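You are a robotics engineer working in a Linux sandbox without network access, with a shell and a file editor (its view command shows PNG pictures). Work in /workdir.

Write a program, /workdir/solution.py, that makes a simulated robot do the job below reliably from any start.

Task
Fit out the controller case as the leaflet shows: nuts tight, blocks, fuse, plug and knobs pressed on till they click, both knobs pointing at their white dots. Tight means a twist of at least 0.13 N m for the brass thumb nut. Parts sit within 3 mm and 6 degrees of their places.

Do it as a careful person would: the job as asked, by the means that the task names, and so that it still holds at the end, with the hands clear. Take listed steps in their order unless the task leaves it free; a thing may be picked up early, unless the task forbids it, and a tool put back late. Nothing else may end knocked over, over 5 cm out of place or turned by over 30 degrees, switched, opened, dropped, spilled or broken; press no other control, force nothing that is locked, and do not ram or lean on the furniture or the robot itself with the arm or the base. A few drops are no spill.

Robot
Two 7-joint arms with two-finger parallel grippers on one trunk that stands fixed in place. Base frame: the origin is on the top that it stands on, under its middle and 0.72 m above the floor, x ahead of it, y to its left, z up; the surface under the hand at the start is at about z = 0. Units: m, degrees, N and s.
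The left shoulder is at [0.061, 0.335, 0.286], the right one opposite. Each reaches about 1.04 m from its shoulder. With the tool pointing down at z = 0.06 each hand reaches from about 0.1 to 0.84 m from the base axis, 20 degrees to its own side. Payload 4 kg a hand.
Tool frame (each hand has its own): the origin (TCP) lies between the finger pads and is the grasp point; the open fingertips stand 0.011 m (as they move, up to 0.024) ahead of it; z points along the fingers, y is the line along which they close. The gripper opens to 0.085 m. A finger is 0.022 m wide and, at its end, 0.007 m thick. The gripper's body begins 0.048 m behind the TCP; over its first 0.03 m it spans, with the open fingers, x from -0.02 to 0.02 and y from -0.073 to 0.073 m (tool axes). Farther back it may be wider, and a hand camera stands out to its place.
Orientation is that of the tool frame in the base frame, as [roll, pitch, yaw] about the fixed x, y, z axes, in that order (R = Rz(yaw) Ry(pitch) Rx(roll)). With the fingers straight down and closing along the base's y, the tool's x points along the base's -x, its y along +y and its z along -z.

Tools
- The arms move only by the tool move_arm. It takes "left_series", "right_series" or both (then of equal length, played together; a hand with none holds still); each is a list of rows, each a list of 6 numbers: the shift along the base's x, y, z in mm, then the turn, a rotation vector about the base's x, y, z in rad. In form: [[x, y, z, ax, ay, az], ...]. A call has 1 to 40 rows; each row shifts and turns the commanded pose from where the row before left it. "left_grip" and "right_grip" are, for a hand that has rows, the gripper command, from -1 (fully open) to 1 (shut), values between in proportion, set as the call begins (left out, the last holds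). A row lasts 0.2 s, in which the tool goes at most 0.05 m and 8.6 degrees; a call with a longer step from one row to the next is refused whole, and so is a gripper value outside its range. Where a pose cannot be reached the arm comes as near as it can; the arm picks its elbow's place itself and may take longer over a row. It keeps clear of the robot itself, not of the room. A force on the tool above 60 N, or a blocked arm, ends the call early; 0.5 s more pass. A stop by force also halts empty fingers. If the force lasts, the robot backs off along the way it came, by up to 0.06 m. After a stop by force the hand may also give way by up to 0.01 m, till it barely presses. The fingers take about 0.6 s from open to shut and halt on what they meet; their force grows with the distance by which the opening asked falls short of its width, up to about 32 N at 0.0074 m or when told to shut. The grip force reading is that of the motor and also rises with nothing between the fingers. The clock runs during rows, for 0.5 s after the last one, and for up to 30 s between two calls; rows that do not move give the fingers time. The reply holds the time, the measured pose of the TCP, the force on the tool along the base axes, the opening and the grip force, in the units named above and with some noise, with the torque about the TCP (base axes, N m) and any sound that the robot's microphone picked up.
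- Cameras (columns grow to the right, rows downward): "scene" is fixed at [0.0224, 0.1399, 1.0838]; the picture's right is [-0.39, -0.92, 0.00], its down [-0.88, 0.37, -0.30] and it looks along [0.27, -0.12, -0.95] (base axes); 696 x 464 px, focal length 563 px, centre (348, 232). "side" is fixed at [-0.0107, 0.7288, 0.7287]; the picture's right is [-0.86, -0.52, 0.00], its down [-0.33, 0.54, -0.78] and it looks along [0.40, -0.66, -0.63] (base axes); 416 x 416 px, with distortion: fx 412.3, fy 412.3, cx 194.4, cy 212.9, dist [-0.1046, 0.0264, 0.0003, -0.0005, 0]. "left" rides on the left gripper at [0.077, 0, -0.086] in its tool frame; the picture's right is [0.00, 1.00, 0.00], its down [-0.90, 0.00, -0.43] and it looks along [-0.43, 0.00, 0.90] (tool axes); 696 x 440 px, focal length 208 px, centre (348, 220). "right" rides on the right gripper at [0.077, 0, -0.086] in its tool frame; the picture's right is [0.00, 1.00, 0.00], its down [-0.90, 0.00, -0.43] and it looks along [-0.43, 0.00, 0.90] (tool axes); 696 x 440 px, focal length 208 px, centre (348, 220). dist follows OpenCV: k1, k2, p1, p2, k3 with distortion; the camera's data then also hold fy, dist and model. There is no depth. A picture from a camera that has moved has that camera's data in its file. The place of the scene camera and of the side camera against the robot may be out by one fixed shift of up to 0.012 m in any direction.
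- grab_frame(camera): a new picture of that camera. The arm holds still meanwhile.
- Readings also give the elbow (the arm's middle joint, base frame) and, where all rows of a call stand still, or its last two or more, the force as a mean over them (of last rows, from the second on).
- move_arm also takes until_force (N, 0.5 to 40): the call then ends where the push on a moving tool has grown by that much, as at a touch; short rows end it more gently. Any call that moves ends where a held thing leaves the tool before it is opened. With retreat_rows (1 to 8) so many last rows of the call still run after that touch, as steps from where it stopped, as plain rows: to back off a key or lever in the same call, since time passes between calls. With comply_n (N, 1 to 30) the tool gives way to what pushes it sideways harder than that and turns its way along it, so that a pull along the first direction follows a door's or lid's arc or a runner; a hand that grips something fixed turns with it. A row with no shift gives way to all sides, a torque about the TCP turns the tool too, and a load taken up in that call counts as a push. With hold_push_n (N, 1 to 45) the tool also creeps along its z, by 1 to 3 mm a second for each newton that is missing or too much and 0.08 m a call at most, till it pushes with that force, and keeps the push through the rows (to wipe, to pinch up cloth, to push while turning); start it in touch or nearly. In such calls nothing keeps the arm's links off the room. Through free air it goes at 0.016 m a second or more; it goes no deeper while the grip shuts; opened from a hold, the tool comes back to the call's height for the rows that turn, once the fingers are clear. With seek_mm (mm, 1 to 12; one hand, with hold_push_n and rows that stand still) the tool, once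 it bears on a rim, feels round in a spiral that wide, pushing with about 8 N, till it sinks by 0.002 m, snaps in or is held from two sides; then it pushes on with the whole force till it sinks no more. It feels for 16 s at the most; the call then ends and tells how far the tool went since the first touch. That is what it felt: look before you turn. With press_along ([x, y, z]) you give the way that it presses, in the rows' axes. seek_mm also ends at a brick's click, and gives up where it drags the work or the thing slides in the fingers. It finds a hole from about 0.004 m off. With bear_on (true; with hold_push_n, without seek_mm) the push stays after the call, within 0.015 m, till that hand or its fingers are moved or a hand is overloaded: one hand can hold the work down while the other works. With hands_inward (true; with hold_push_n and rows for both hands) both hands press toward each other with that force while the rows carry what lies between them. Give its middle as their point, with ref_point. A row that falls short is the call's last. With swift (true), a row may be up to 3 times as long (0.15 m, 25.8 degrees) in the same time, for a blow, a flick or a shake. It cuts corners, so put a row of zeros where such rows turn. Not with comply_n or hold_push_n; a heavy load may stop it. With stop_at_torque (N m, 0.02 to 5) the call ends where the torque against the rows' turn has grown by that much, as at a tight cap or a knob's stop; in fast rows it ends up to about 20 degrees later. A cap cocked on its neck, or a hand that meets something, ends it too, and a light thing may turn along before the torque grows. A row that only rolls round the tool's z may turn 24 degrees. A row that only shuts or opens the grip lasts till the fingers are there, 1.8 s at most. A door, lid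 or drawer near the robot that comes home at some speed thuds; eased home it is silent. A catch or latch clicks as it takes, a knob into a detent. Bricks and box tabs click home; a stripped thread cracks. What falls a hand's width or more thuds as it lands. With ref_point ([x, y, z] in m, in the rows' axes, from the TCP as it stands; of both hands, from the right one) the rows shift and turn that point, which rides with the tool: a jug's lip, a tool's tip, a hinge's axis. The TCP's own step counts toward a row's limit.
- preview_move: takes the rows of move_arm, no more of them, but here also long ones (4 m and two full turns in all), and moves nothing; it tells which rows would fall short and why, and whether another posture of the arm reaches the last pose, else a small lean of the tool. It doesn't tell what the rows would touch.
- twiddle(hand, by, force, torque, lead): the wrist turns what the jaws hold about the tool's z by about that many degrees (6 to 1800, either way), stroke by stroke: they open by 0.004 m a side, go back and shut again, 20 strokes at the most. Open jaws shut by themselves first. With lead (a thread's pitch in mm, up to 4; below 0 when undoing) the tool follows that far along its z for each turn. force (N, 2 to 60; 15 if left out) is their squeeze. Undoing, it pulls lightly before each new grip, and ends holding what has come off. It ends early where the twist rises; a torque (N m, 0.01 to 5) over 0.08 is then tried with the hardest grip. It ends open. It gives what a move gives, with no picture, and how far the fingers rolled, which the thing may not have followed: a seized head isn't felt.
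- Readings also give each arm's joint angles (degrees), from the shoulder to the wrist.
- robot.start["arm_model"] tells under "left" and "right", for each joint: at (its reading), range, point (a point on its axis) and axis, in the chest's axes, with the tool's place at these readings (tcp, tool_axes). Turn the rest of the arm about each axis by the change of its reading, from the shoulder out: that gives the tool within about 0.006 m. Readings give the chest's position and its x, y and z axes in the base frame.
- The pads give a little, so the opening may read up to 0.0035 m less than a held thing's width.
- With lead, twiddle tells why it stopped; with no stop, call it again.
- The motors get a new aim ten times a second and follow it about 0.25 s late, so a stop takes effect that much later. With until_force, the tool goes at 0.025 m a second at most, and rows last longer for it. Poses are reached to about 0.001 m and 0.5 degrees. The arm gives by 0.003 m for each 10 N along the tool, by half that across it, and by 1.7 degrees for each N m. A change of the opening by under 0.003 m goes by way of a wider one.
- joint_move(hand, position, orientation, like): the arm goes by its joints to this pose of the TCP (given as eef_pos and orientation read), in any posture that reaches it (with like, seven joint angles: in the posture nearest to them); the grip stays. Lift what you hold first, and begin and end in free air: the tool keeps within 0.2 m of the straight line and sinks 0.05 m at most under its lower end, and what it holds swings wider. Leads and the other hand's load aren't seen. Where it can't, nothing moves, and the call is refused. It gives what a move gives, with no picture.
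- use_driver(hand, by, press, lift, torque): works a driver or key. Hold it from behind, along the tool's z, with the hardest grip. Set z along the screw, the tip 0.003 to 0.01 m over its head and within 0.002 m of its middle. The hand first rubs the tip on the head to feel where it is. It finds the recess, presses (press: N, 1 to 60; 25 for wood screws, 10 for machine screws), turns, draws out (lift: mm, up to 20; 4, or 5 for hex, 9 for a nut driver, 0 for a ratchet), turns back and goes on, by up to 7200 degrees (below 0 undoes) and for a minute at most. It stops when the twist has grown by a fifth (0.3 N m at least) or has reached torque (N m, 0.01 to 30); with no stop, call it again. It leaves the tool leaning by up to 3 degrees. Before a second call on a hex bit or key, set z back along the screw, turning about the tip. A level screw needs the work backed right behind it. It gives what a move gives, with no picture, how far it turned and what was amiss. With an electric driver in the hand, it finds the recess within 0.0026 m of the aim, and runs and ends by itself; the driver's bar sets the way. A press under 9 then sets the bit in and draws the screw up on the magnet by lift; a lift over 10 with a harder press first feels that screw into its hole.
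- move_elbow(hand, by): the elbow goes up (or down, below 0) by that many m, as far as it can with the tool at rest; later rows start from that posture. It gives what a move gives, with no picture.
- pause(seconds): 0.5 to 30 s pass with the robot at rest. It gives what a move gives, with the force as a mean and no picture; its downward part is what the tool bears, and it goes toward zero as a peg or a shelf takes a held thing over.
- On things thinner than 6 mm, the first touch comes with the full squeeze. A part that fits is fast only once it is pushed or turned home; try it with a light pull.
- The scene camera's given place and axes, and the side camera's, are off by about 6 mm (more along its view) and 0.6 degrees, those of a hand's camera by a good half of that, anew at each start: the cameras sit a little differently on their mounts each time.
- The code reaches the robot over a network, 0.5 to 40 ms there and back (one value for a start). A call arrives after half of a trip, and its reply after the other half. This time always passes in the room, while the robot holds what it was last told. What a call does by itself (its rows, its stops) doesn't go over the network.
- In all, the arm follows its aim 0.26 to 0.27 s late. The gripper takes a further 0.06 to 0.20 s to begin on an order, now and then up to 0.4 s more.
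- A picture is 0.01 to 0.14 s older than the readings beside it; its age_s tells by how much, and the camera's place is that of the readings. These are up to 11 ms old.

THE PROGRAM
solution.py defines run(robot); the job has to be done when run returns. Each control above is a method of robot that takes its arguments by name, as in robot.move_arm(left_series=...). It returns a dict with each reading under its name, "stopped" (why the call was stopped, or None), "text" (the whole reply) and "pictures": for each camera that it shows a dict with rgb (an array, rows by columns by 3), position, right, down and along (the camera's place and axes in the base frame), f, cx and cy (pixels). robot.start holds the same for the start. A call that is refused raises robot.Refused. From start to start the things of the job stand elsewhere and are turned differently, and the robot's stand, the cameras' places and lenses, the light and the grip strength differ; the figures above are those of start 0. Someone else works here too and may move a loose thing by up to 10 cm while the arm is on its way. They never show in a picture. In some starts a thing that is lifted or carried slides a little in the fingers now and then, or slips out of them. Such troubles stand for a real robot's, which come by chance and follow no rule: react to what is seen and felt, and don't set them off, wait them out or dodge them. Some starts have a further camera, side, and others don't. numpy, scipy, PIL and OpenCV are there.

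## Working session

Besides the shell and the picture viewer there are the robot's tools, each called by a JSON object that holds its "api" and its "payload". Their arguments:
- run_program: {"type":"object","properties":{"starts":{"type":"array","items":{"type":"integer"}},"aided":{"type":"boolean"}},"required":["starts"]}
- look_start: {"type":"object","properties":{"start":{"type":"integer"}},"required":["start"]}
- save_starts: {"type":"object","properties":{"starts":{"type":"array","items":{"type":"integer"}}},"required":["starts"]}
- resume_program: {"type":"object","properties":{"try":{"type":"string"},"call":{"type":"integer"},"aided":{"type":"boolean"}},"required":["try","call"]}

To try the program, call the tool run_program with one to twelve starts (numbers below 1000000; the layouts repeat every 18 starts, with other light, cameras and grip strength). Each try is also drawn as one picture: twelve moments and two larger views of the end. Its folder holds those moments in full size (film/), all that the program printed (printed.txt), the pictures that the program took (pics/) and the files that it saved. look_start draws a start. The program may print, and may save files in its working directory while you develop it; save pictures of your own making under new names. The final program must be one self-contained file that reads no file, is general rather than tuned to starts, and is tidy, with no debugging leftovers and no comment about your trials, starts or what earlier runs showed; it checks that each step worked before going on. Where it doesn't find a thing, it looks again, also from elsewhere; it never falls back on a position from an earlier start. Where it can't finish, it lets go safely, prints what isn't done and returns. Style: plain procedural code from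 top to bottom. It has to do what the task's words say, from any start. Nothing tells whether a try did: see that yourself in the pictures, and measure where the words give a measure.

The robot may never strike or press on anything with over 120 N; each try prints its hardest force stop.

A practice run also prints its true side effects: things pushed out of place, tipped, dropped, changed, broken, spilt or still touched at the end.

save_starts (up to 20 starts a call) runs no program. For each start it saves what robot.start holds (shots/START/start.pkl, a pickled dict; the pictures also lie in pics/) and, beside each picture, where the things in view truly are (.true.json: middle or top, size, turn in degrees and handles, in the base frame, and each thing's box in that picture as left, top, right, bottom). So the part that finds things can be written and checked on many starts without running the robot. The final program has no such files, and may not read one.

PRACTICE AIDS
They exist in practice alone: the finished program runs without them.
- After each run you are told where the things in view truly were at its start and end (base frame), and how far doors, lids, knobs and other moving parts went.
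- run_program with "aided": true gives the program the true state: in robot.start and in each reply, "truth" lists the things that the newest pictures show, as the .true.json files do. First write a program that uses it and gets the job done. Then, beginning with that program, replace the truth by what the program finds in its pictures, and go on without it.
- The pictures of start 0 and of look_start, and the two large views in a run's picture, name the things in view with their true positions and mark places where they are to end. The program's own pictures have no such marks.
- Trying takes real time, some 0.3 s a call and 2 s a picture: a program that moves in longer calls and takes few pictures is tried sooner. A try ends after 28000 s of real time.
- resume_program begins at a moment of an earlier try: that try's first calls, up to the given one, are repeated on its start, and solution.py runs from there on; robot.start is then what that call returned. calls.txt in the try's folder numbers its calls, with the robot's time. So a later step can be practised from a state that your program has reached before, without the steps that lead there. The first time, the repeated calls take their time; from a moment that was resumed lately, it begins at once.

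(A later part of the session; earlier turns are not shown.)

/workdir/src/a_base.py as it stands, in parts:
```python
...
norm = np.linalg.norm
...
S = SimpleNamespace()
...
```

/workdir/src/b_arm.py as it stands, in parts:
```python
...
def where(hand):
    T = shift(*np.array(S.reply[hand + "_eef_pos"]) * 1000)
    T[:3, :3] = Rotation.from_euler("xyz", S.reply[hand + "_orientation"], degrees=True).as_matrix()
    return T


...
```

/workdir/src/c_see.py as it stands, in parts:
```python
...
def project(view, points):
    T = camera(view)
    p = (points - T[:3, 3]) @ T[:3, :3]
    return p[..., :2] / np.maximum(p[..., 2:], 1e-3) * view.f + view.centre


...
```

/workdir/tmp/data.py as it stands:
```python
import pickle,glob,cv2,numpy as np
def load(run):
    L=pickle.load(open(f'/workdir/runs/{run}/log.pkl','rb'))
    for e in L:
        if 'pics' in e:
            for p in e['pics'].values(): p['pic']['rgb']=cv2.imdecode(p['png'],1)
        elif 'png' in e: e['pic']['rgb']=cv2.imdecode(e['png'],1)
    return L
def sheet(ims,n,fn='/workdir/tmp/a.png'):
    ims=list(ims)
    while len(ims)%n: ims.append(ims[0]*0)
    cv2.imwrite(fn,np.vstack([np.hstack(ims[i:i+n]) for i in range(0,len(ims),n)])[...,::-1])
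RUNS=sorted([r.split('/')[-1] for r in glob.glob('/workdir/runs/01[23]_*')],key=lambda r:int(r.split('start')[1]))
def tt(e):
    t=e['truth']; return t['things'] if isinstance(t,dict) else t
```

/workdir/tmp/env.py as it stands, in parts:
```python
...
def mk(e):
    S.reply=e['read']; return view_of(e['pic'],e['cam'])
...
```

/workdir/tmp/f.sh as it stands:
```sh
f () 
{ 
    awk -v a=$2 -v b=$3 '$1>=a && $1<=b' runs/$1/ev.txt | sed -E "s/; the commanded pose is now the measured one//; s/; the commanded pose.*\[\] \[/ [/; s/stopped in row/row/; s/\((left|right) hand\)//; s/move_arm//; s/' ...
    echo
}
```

```bash
cd /workdir; for s in 2 3 5 6 7 8 16 17; do echo == $s; grep -E "cal |survey|board (T|F)|trouble|no way" runs/020_start$s/ev.txt | cut -c1-150 | tr '\n' ';'; echo; done
```

```text
== 2
30 cal left 6 (20, np.float64(0.2), [394.6, 10.1, 0.0]);63 cal right 6 (20, np.float64(0.14), [395.5, 9.2, 0.1]);66 survey (-30, -270) 1;69 survey (-250, -220) 1;72 survey (-290, 20) 1;76 survey (-130, 230) 1;78 survey (100, 230) 1;115 board True;261 trouble nut the nut slipped out of the fingers;316 trouble nut it has been moved;458 no way;581 no way;625 no way;696 trouble plug the fingers met something beside the plug;
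== 3
30 cal left 6 (20, np.float64(0.15), [395.8, 10.3, 0.2]);63 cal right 6 (20, np.float64(0.13), [394.7, 10.6, -0.1]);66 survey (-30, -270) 1;69 survey (-250, -220) 1;72 survey (-290, 20) 1;75 survey (-130, 230) 1;78 survey (100, 230) 1;117 board True;229 no way;416 no way;608 no way;742 no way;
== 5
28 cal left 6 (20, np.float64(0.13), [394.8, 11.0, 0.2]);61 cal right 6 (20, np.float64(0.12), [393.7, 10.0, -0.0]);65 survey (-30, -270) 1;68 survey (-250, -220) 1;70 survey (-290, 20) 1;74 survey (-130, 230) 1;77 survey (100, 230) 1;131 board True;896 no way;
== 6
31 cal left 6 (20, np.float64(0.22), [394.3, 10.2, 0.3]);65 cal right 6 (20, np.float64(0.15), [394.6, 9.1, -0.0]);68 survey (-30, -270) 1;71 survey (-250, -220) 1;74 survey (-290, 20) 1;78 survey (-130, 230) 1;80 survey (100, 230) 1;123 board True;205 trouble nut the fingers didn't close on the nut alone;794 no way;
== 7
29 cal left 6 (20, np.float64(0.15), [394.4, 9.3, 0.1]);63 cal right 6 (20, np.float64(0.15), [395.6, 10.2, -0.0]);66 survey (-30, -270) 1;69 survey (-250, -220) 1;72 survey (-290, 20) 1;76 survey (-130, 230) 1;79 survey (100, 230) 1;128 board True;582 trouble block4 joint_move was refused: it found no way there; nothing moved;966 no way;
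== 8
30 cal left 6 (20, np.float64(0.16), [294.3, 9.6, 0.1]);65 cal right 6 (20, np.float64(0.16), [295.6, 9.3, 0.1]);68 survey (-30, -270) 1;71 survey (-250, -220) 1;71 survey (-290, 20) 0;75 survey (-130, 230) 1;77 survey (100, 230) 1;119 board True;196 no way;327 no way;
== 16
35 cal left 6 (20, np.float64(0.16), [394.3, 10.8, 0.1]);69 cal right 6 (20, np.float64(0.15), [394.4, 9.1, 0.0]);73 survey (-30, -270) 1;77 survey (-250, -220) 1;80 survey (-290, 20) 1;84 survey (-130, 230) 1;86 survey (100, 230) 1;122 board True;304 trouble nut the nut slipped out of the fingers;305 trouble nut the right arm was stopped: stopped (right hand): the held thing left the tool; the commanded pose is now the measured one;332 trouble block4 the block4 slipped out of the fingers;
== 17
34 cal left 6 (20, np.float64(0.16), [345.0, -239.3, 0.0]);67 cal right 6 (18, np.float64(0.13), [344.9, -240.3, 0.2]);71 survey (-30, -270) 1;74 survey (-250, -220) 1;78 survey (-290, 20) 1;82 survey (-130, 230) 1;85 survey (100, 230) 1;125 board True;180 no way;479 trouble block3 not seen;487 trouble block4 not seen;494 trouble block4 not seen;505 trouble knob not seen;515 trouble knob not seen;523 trouble knob not seen;530 trouble knob not seen;545 trouble fuse not seen;558 trouble fuse not seen;567 trouble plug not seen;575 trouble plug not seen;
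```

View /workdir/runs/020_start5/film.png

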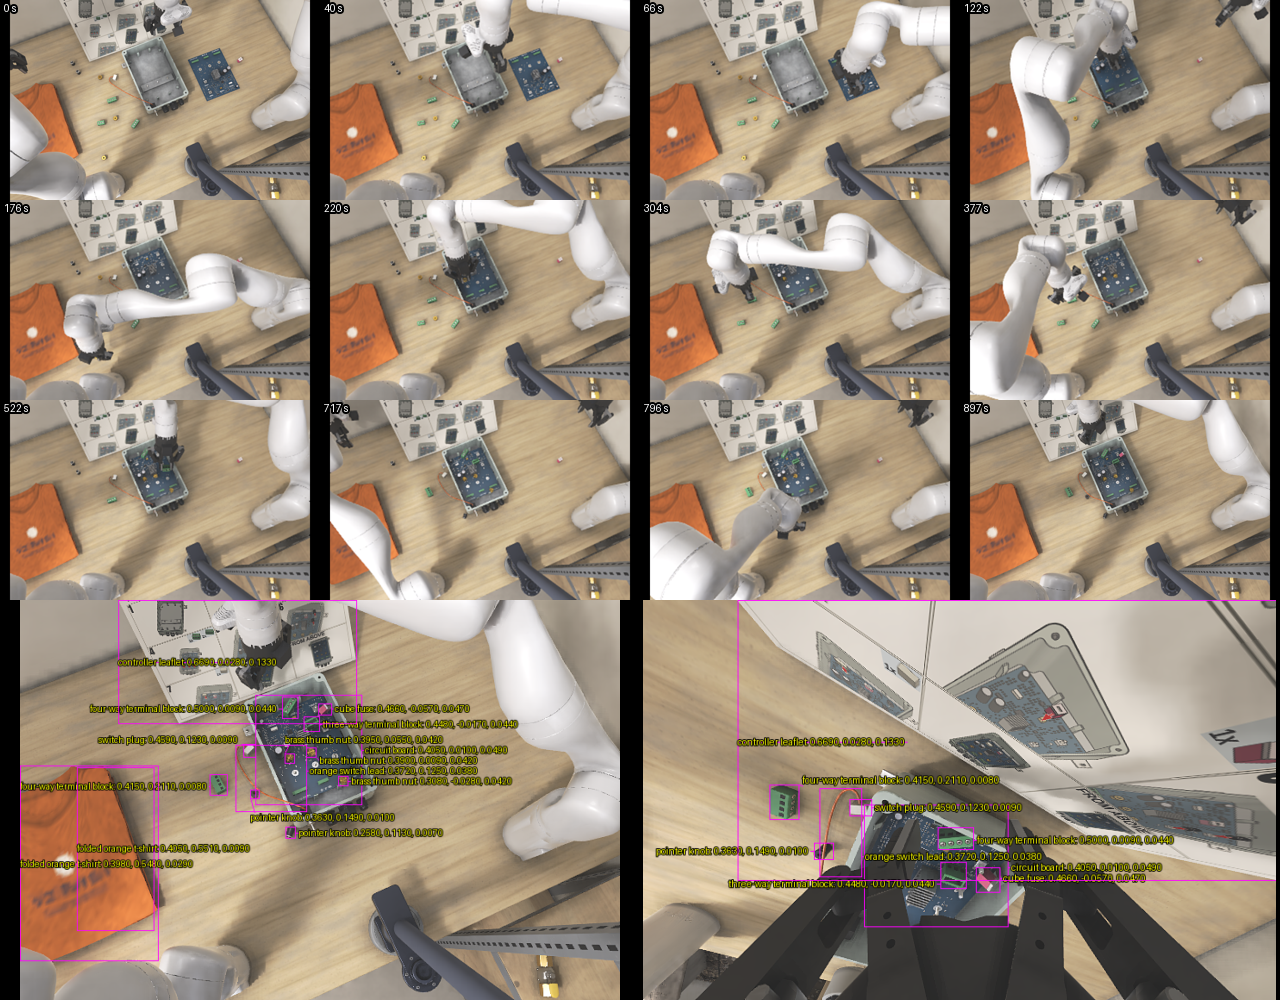

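View /workdir/runs/020_start17/film.png

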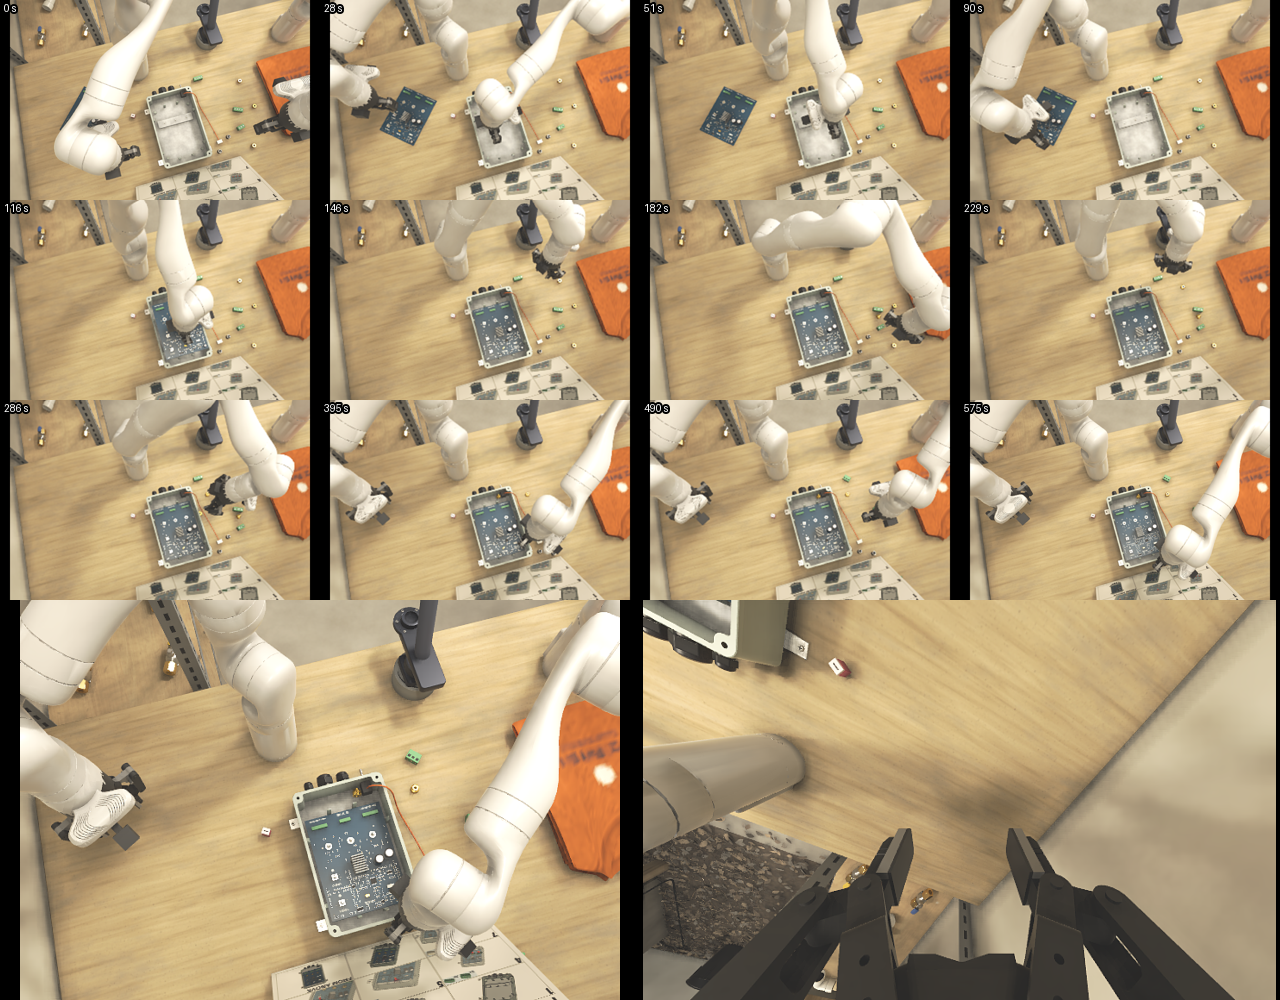

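```bash
cd /workdir && source tmp/f.sh; f 020_start17 400 500; f 020_start7 560 590; f 020_start16 290 340; f 020_start6 190 210
```

```text
409 pick left block4 lean 0.1 gap 57.6
413 {until_force: 5} -> None [] [464.6 -45.6 26.5] lean 0.1 F [ 0.2 0.5 -0.3] gap 58.0
418 hold block4 d [0.7 0.4 0.7] tilt 180 dyaw -179.8 gap 37.6
420 hold block4 d [ 0.6 -0.2 0.1] tilt 168 dyaw -179.8 gap 37.6
421 {left_grip: -0.41176470588235303} -> None [heard: thud] [4.640e+02 2.000e-01 1.411e+02] lean 11.8 F [ 0.8 -0.2 -0.9] gap 60.0
432 locate block4 [608. -4. 8.] moved 141.6 tilt 90 3
441 locate block4 [608. -4. 8.] moved 0.0 tilt 90 3
449 locate block3 [408. 4. 11.] moved 0.0 tilt 0 3
457 pick left block3 lean 0.1 gap 48.8
461 {until_force: 5} -> None [] [408.7 3.8 32.5] lean 0.1 F [-0.1 0.9 -0.6] gap 48.8
465 hold block3 d [ 0.2 -0.3 0.4] tilt 0 dyaw 0.2 gap 28.4
468 hold block3 d [-0.4 0.2 0.5] tilt 25 dyaw 0.1 gap 28.4
469 {left_grip: -0.41176470588235303} -> None [heard: thud] [364.2 -60.1 138.7] lean 25.0 F [ 0.4 -0.4 0.5] gap 60.5
479 trouble block3 not seen
487 trouble block4 not seen
494 trouble block4 not seen

567 locate block4 [429. 138. 11.] moved 0.0 tilt 0 3
573 pick right block4 lean 30.0 gap 26.9
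576 {until_force: 5} -> None [] [423.8 142.8 34.6] lean 30.1 F [0.8 0.3 0.2] gap 26.9
582 hold block4 d [-0.1 0.1 0.5] tilt 0 dyaw 0.0 gap 15.0
582 trouble block4 joint_move was refused: it found no way there; nothing moved
584 hold block4 d [ 0.1 0.3 -0.3] tilt 0 dyaw 0.0 gap 15.0
586 hold block4 d [0.6 0.7 1.6] tilt 1 dyaw 0.0 gap 15.0
588 hold block4 d [-0.3 0.6 -0.4] tilt 1 dyaw 0.0 gap 15.0
590 {until_force: 3} -> row 6 : touch [390.9 194.4 38.1] lean 30.1 F [0. 0.5 1.7] gap 15.0

291 locate nut [291. 234. 8.] moved 0.0 tilt 0 3
296 pick right nut lean 0.0 gap 38.5
300 {until_force: 5} -> None [] [290.9 234.2 28.2] lean 0.0 F [ 0.7 -0.7 0.5] gap 38.5
304 trouble nut the nut slipped out of the fingers
305 joint_move {} -> stopped : the held thing left the tool [] [289.3 236.5 140.5] lean 0.0 F [ 0.5 0.2 -0.6] gap 0.0
305 trouble nut the right arm was stopped: stopped : the held thing left the tool
316 locate block4 [ 87. 203. 11.] moved 0.0 tilt 0 3
321 pick right block4 lean 14.9 gap 57.5
324 {until_force: 5} -> None [] [ 90.3 202.4 34. ] lean 14.9 F [ 0.2 -0.2 -0.3] gap 57.5
330 hold block4 d [-0.1 0.3 0.1] tilt 0 dyaw 0.1 gap 37.6
332 trouble block4 the block4 slipped out of the fingers

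199 pick right nut lean 0.2 gap 38.4
203 {until_force: 5} -> None [] [360. 146.8 27.1] lean 0.1 F [-0.6 -0.8 1.4] gap 38.4
205 trouble nut the fingers didnt close on the nut alone
```

```bash
cd /workdir && cat tmp/env.py | head -3; grep -n "SRC" tmp/*.py | head; cat > tmp/v1.py <<'E'
SRC=['a_base','b_arm','c_look','c_see']
exec(open('/workdir/tmp/env.py').read())
L=load('020_start3')
print([ (i,e['tag']) for i,e in enumerate(L)][:40])
sheet([e['pic']['rgb'] for e in L[1:] if e['tag']=='survey']+[L[1]['pic']['rgb']],2)
E
python tmp/v1.py
```

```text
import sys,time; sys.path.insert(0,'/workdir/tmp')
from data import *
exec(''.join(open(f'/workdir/src/{n}.py').read() for n in SRC))
tmp/env.py:3:exec(''.join(open(f'/workdir/src/{n}.py').read() for n in SRC))
tmp/t_cal.py:1:SRC=['a_base','b_arm','c_see']
tmp/t_cal2.py:1:SRC=['a_base','b_arm','c_see']
tmp/t_cal3.py:1:SRC=['a_base','b_arm','c_see']
tmp/t_case.py:1:SRC=['a_base','b_arm','c_see']
tmp/t_col.py:1:SRC=['a_base','b_arm','c_see']
tmp/t_tex.py:1:SRC=['a_base','b_arm','c_see']
tmp/x2.py:2:SRC=['a_base','b_arm','c_look','c_see']
tmp/x4.py:2:SRC=['a_base','b_arm','c_look','c_see']
tmp/x5.py:2:SRC=['a_base','b_arm','c_look','c_see']
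[(0, 'start'), (1, 'cal'), (2, 'cal'), (3, 'cal'), (4, 'cal'), (5, 'cal'), (6, 'cal'), (7, 'cal'), (8, 'cal'), (9, 'cal'), (10, 'cal'), (11, 'cal'), (12, 'cal'), (13, 'survey'), (14, 'survey'), (15, 'survey'), (16, 'survey'), (17, 'survey'), (18, 'side board'), (19, 'side board'), (20, 'side board'), (21, 'pre board'), (22, 'hold board'), (23, 'hold board'), (24, 'board'), (25, 'board'), (26, 'board'), (27, 'side nut'), (28, 'side nut'), (29, 'side nut'), (30, 'pre nut'), (31, 'hold nut'), (32, 'hold nut'), (33, 'side nut'), (34, 'side nut'), (35, 'side nut'), (36, 'pre nut'), (37, 'hold nut'), (38, 'hold nut'), (39, 'side nut')]
```

View /workdir/tmp/a.png

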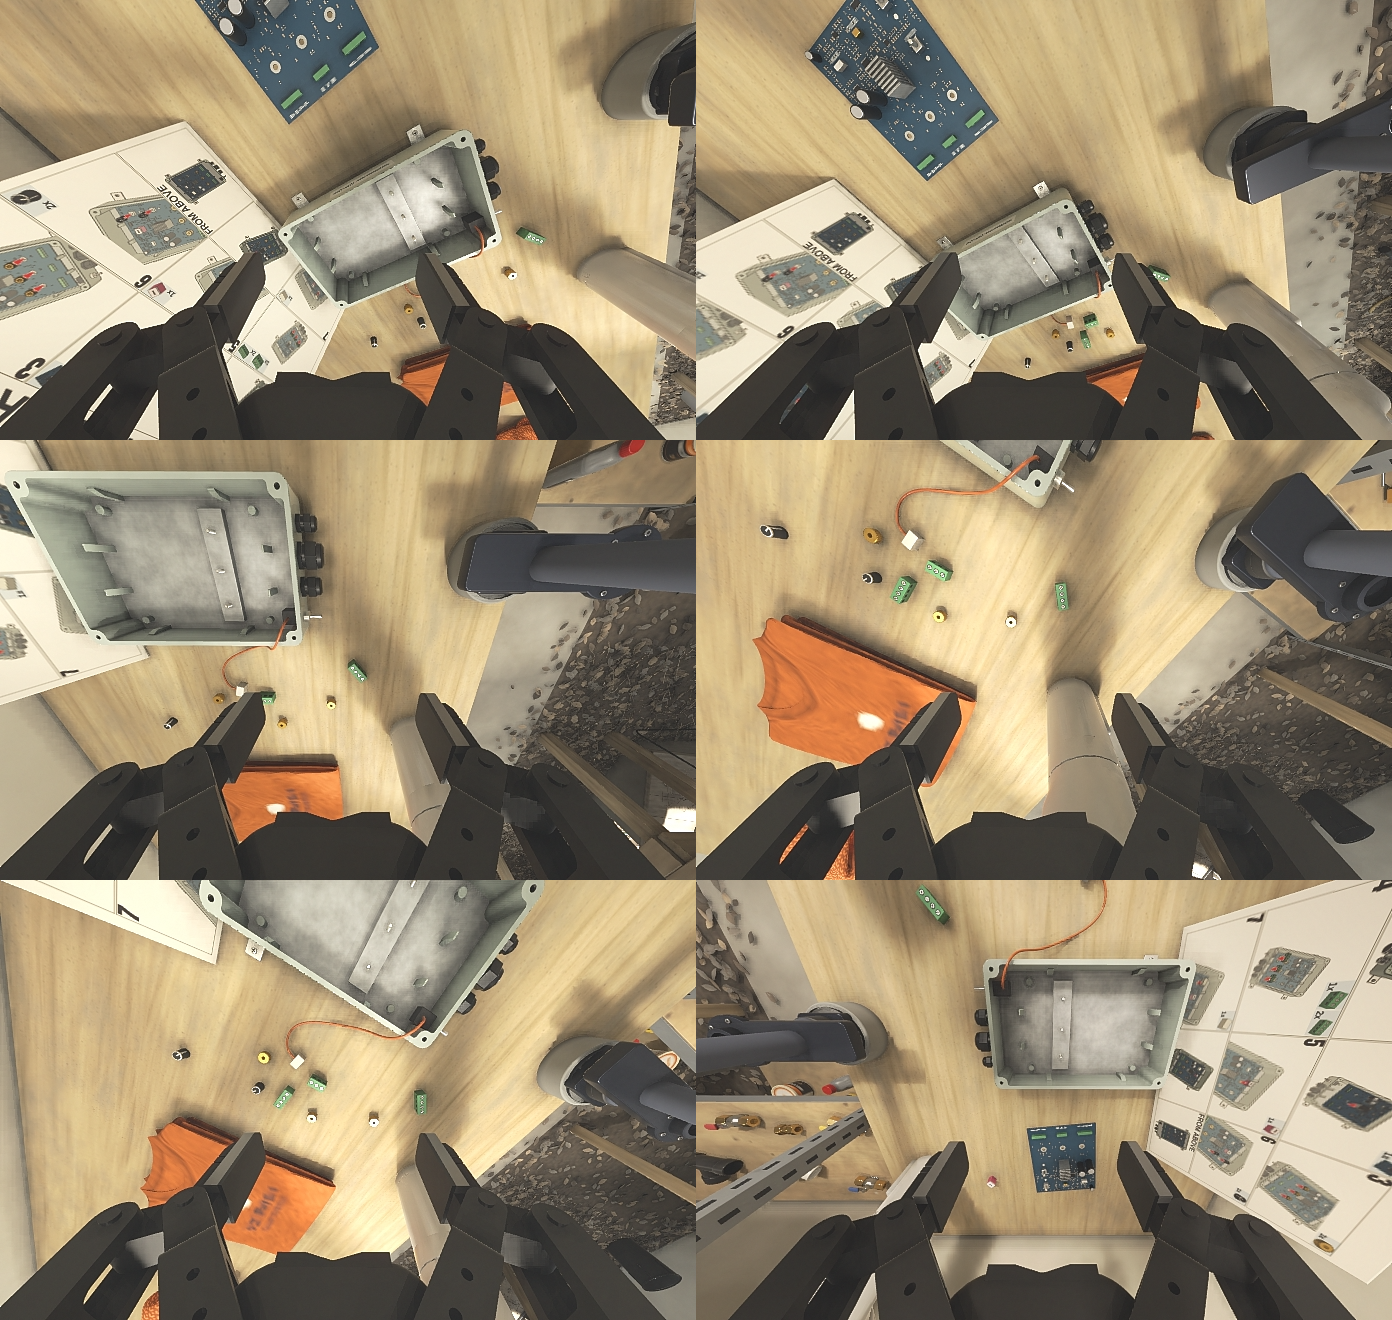

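```bash
cd /workdir && cat > tmp/groups.py <<'E'
# builds tmp/groups.pkl: light-weight list of 3-view groups, pre and hold pictures with truth
SRC=['a_base','b_arm','c_look','c_see']
exec(open('/workdir/tmp/env.py').read())
KIND={'circuit board':'board','brass thumb nut':'nut','four-way terminal block':'block4','three-way terminal block':'block3','pointer knob':'knob','cube fuse':'fuse','switch plug':'plug'}
R20=['020_start%d'%s for s in (2,3,5,6,7,8,16,17)]
def truths(e):
    return [SimpleNamespace(kind=KIND[x['name']],p=np.array(x['centre'])*1000,yaw=x['yaw']+90,tilt=x['tilt'],raw=x) for x in tt(e) if x['name'] in KIND]
def groups(L):
    G={}
    for i,e in enumerate(L):
        if 'group' in e: G.setdefault(e['group'],[]).append(e)
    out=[]
    for g,es in G.items():
        kind=es[0]['tag'].split()[1]
        c=[t for e in es for t in truths(e) if t.kind==kind]
        if not c: continue
        t=min(c,key=lambda t:norm(t.p-es[0]['target']))
        out.append((g,kind,t,es))
    return out
def crop(v,p,r=24,k=3):
    c=project(v,p); M=np.array([[k,0,k*(r-c[0])],[0,k,k*(r-c[1])]])
    return cv2.warpAffine(v.rgb,M,(2*r*k,2*r*k),flags=cv2.INTER_CUBIC).clip(0,255).astype(np.uint8)
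E
cat > tmp/v2.py <<'E'
exec(open('/workdir/tmp/groups.py').read())
ims=[]
for run in R20[:8]:
    L=load(run); S.mount=L[0]['mount']
    for g,kind,t,es in groups(L):
        if kind!=sys.argv[1] or len(es)<3 or norm(t.p-es[0]['target'])>45: continue
        row=[crop(mk(e),t.p,20,3) for e in es]
        cv2.putText(row[0],f"{run[9:]}/{g} t{t.tilt:.0f} z{t.p[2]:.0f}",(2,12),0,0.4,(255,0,0))
        ims+=row
sheet(ims[:12*11],12)
E
python tmp/v2.py nut
```

```text
(no output)
```

View /workdir/tmp/a.png

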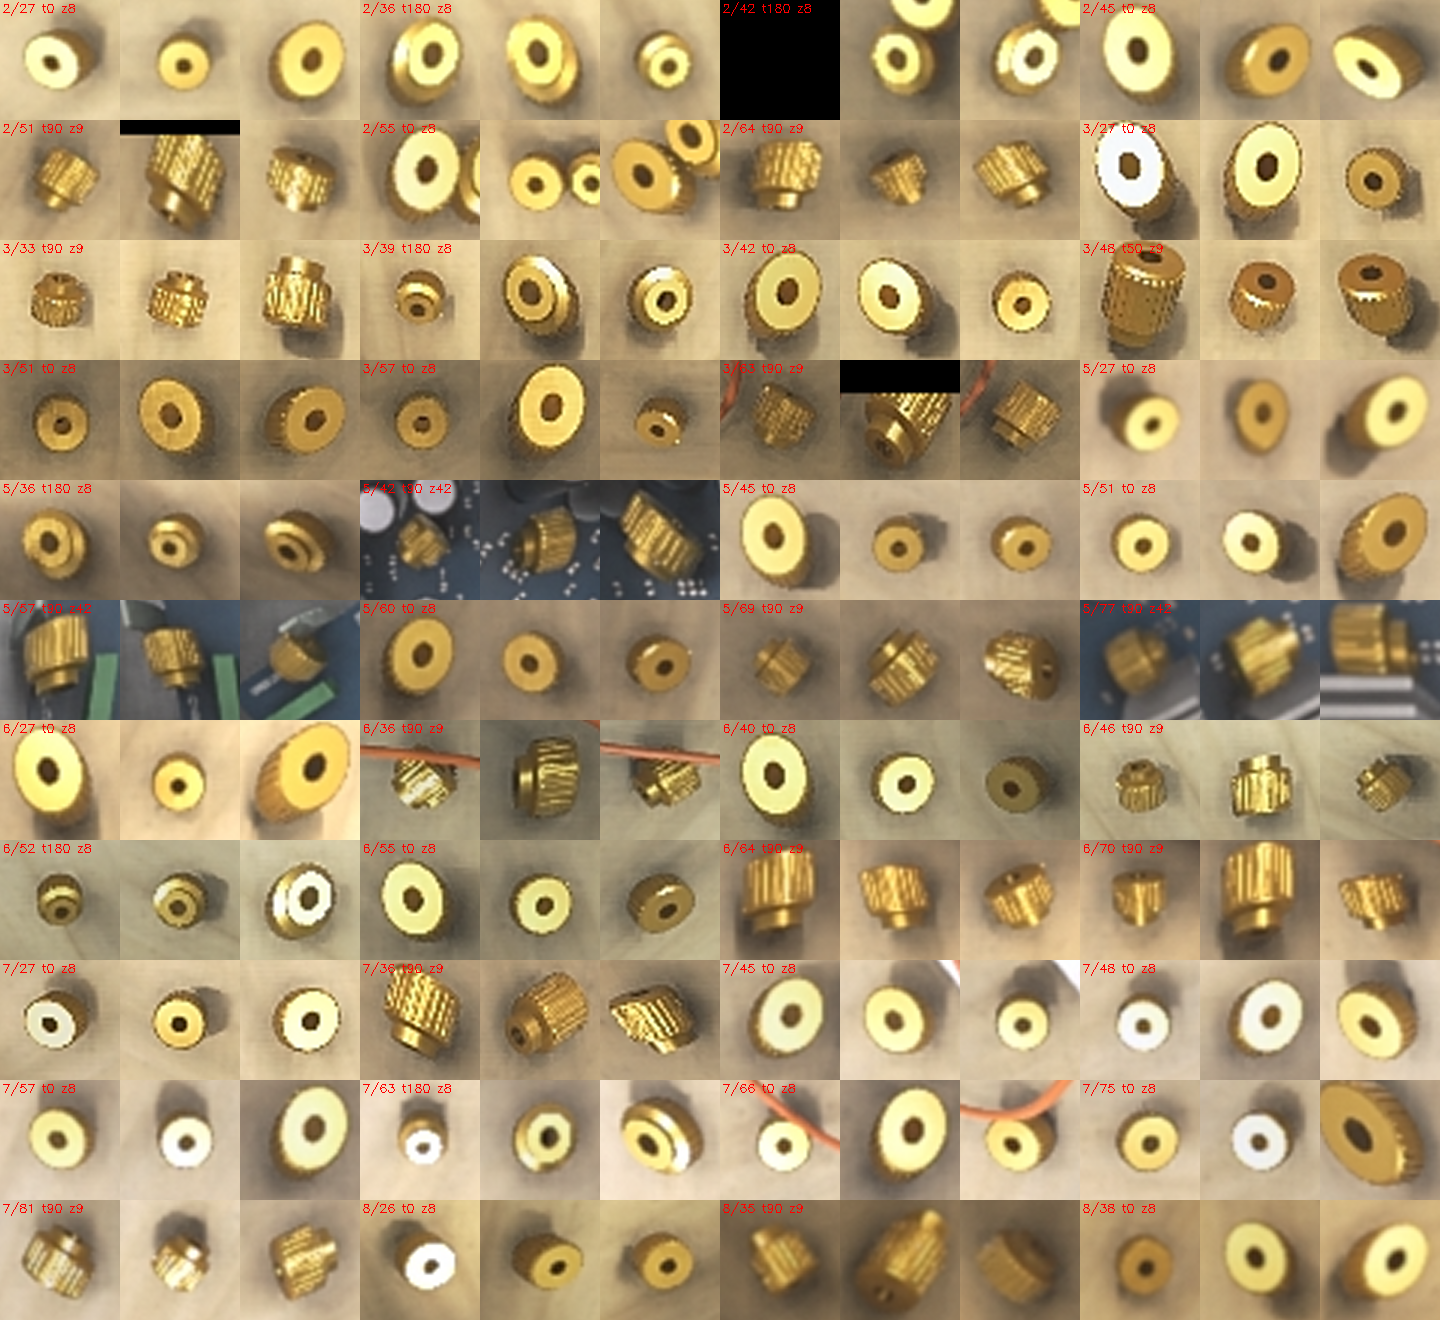

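```bash
cd /workdir && cat > tmp/v2.py <<'E'
exec(open('/workdir/tmp/groups.py').read())
ims=[]; cnt={}
for run in R20[:8]:
    L=load(run); S.mount=L[0]['mount']
    for g,kind,t,es in groups(L):
        if kind not in sys.argv[1:] or len(es)<3 or norm(t.p-es[0]['target'])>45: continue
        key=(kind,round(t.tilt/30),t.p[2]>20); cnt[key]=cnt.get(key,0)+1
        if cnt[key]>(3 if t.tilt<5 and kind!='plug' else 5): continue
        r=30 if 'block' in kind else 20
        row=[crop(mk(e),t.p,r,60//r) for e in es]
        cv2.putText(row[0],f"{run[9:]}/{g} t{t.tilt:.0f} z{t.p[2]:.0f}",(2,12),0,0.4,(255,0,0))
        ims.append((key,row))
ims=[i for k,r in sorted(ims,key=lambda a:a[0]) for i in r]
print(cnt)
sheet(ims[:12*12],12)
E
python tmp/v2.py knob fuse plug
```

```text
{('knob', 0, np.False_): 18, ('knob', 3, np.False_): 13, ('fuse', 0, np.False_): 8, ('plug', 0, np.False_): 9, ('plug', 3, np.False_): 3, ('knob', 0, np.True_): 1, ('fuse', 3, np.False_): 7, ('knob', 6, np.False_): 1, ('fuse', 2, np.True_): 1, ('knob', 3, np.True_): 6, ('plug', 1, np.False_): 1, ('plug', 5, np.False_): 1, ('plug', 2, np.False_): 1, ('plug', 1, np.True_): 1}
```

View /workdir/tmp/a.png

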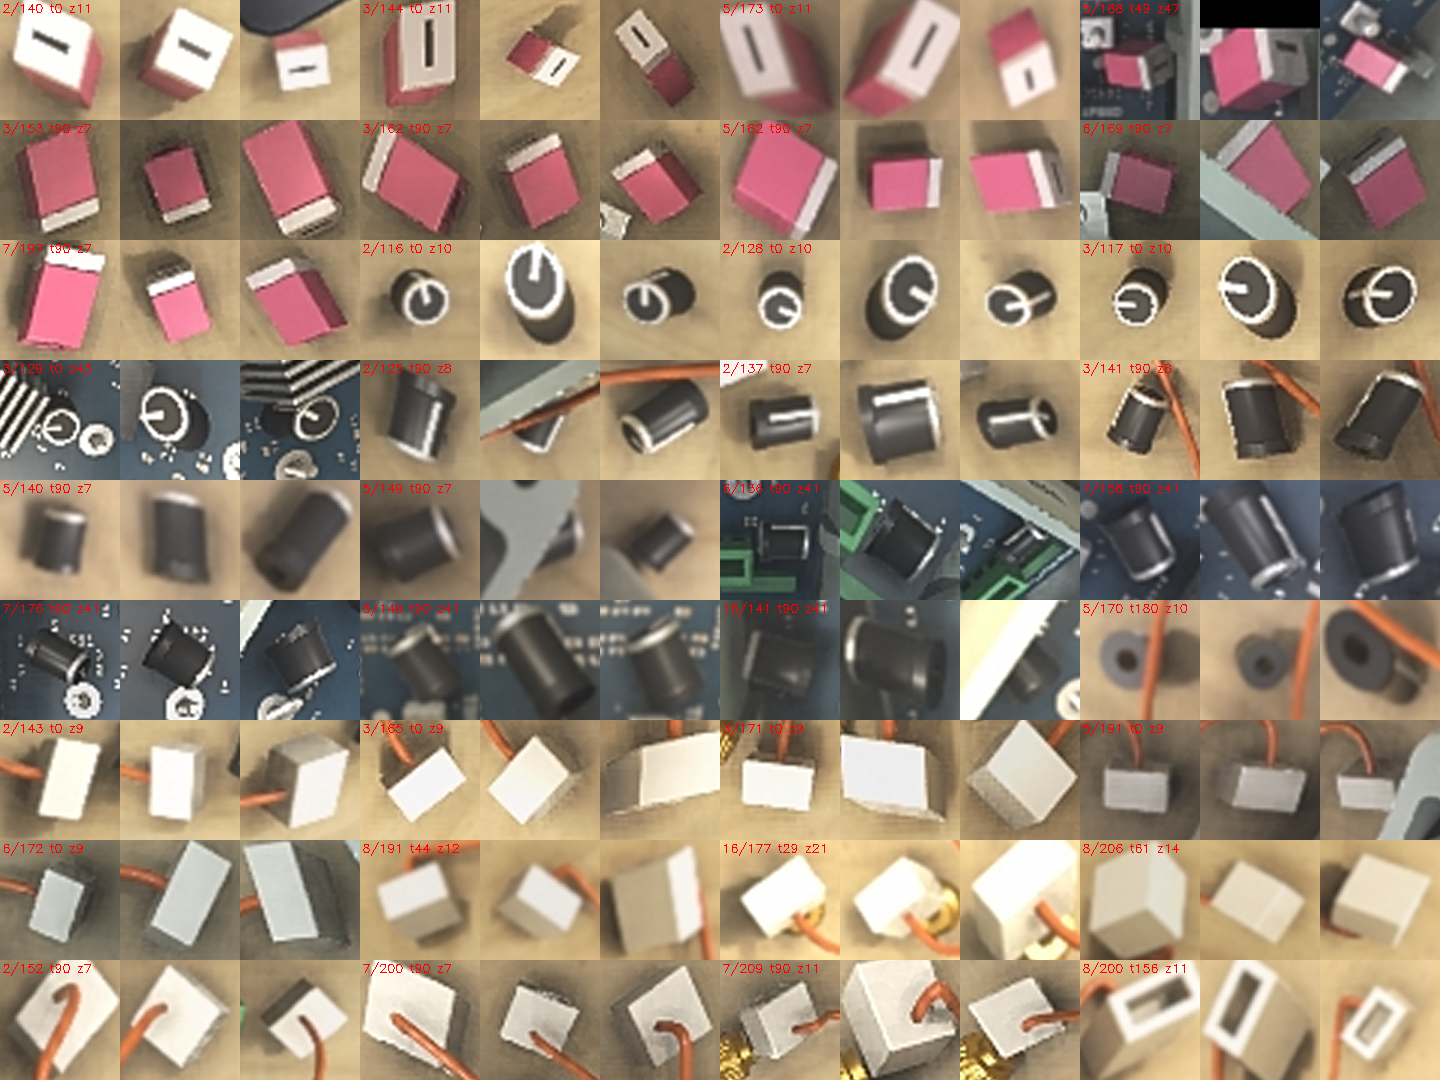

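```bash
cd /workdir && python tmp/v2.py block3 block4 && cp tmp/a.png tmp/b.png && cat > tmp/v3.py <<'E'
exec(open('/workdir/tmp/groups.py').read())
ims=[]; cnt={}
for run in R20[:8]:
    L=load(run); S.mount=L[0]['mount']
    for i,e in enumerate(L):
        if not e['tag'].startswith('hold') or e['held'] is None: continue
        kind=e['held'][0]; v=mk(e); T=where(e['cam'])@e['held'][1]
        if kind=='board': continue
        key=(kind,round(np.degrees(np.arccos(T[2,2]))/60)); cnt[key]=cnt.get(key,0)+1
        if cnt[key]%2 or cnt[key]>10: continue
        im=crop(v,T[:3,3],40,2); cv2.putText(im,f"{run[9:]}/{i}",(2,12),0,0.4,(255,0,0)); ims.append((key,im))
ims=[r for k,r in sorted(ims,key=lambda a:a[0])]
sheet(ims[:63],9)
E
python tmp/v3.py
```

```text
{('block4', 0, np.False_): 22, ('block4', 3, np.False_): 13, ('block3', 0, np.False_): 9, ('block3', 3, np.False_): 6, ('block4', 6, np.False_): 5, ('block4', 6, np.True_): 2, ('block4', 0, np.True_): 2, ('block3', 6, np.True_): 2, ('block3', 2, np.False_): 1, ('block3', 3, np.True_): 2, ('block4', 3, np.True_): 1}/workdir/tmp/v3.py:9: RuntimeWarning: invalid value encountered in arccos
  key=(kind,round(np.degrees(np.arccos(T[2,2]))/60)); cnt[key]=cnt.get(key,0)+1
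Traceback (most recent call last):
  File "/workdir/tmp/v3.py", line 9, in <module>
    key=(kind,round(np.degrees(np.arccos(T[2,2]))/60)); cnt[key]=cnt.get(key,0)+1
              ~~~~~^^^^^^^^^^^^^^^^^^^^^^^^^^^^^^^^^^
ValueError: cannot convert float NaN to integer
```

View /workdir/tmp/b.png

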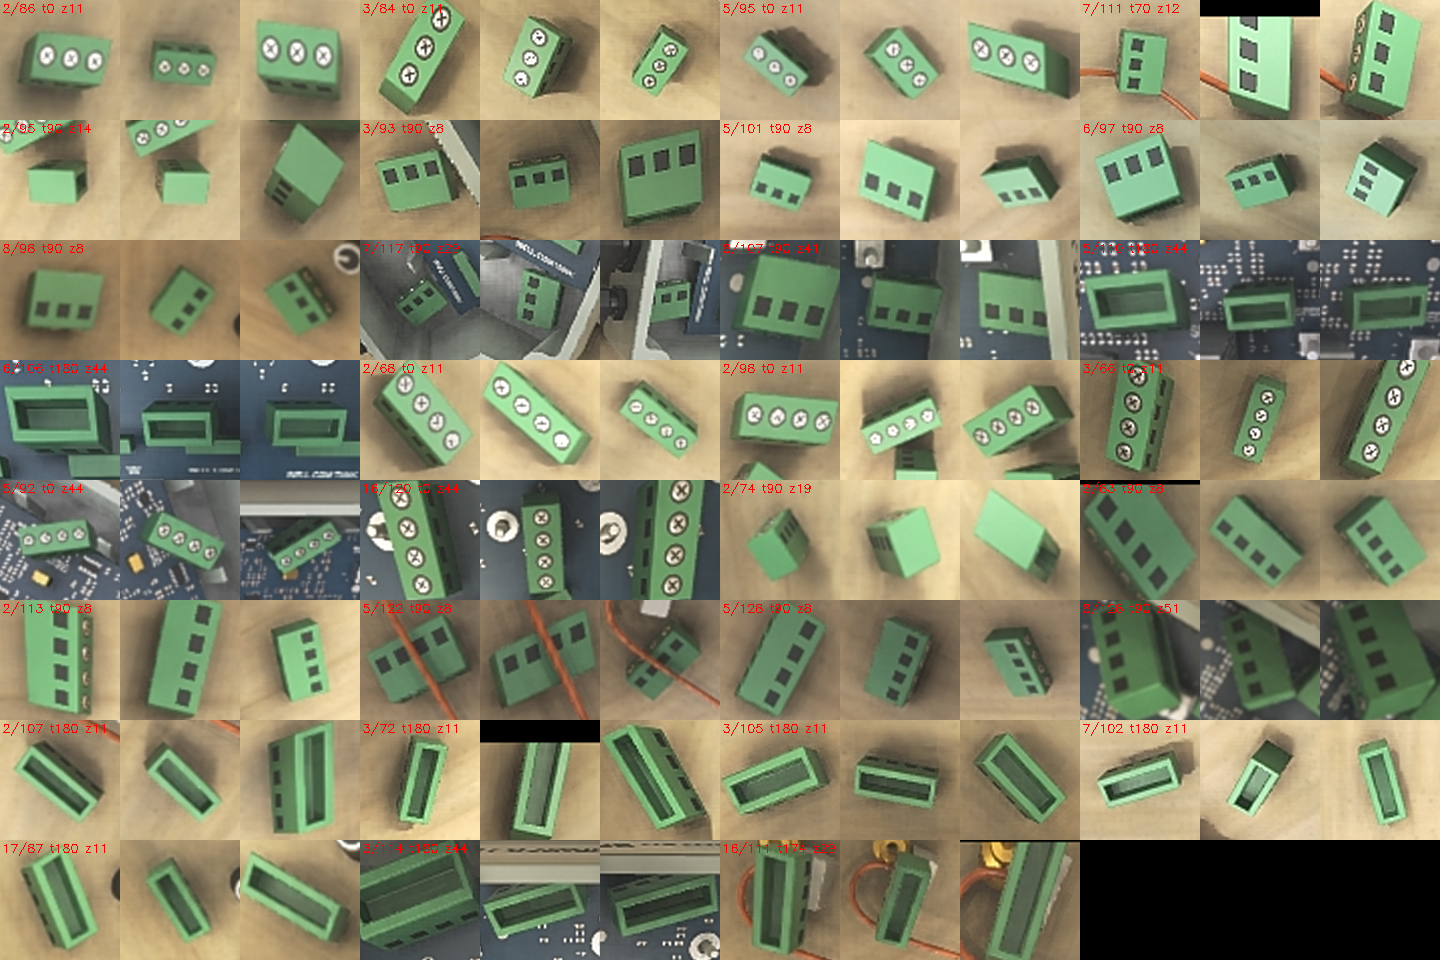

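View /workdir/tmp/a.png

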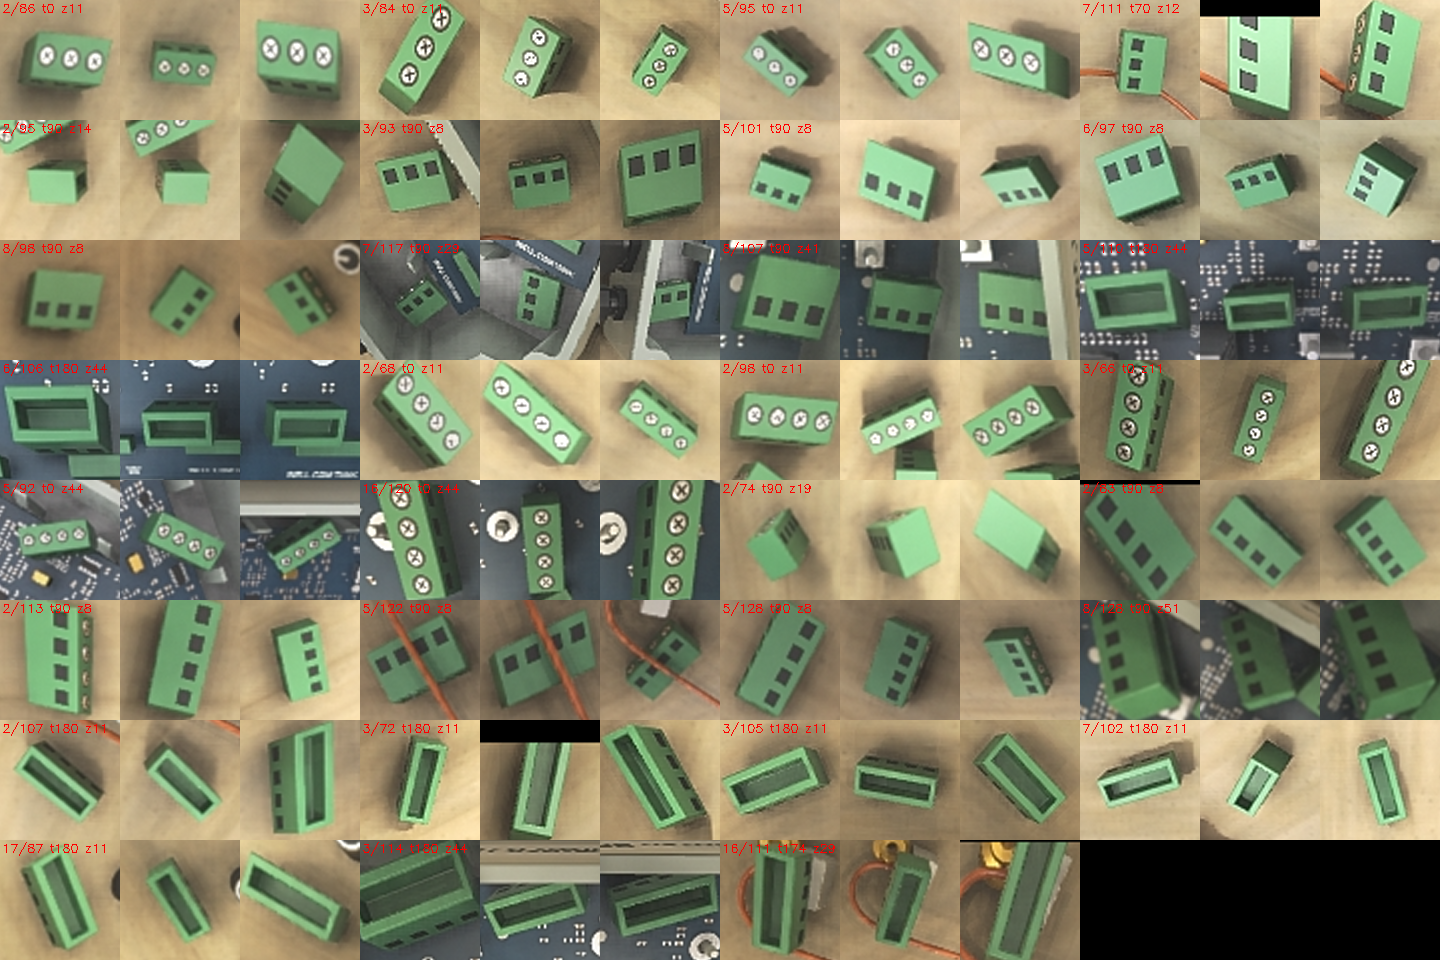

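```bash
cd /workdir && sed -i 's/np.arccos(T\[2,2\])/np.arccos(np.clip(T[2,2],-1,1))/' tmp/v3.py && python tmp/v3.py
```

```text
(no output)
```

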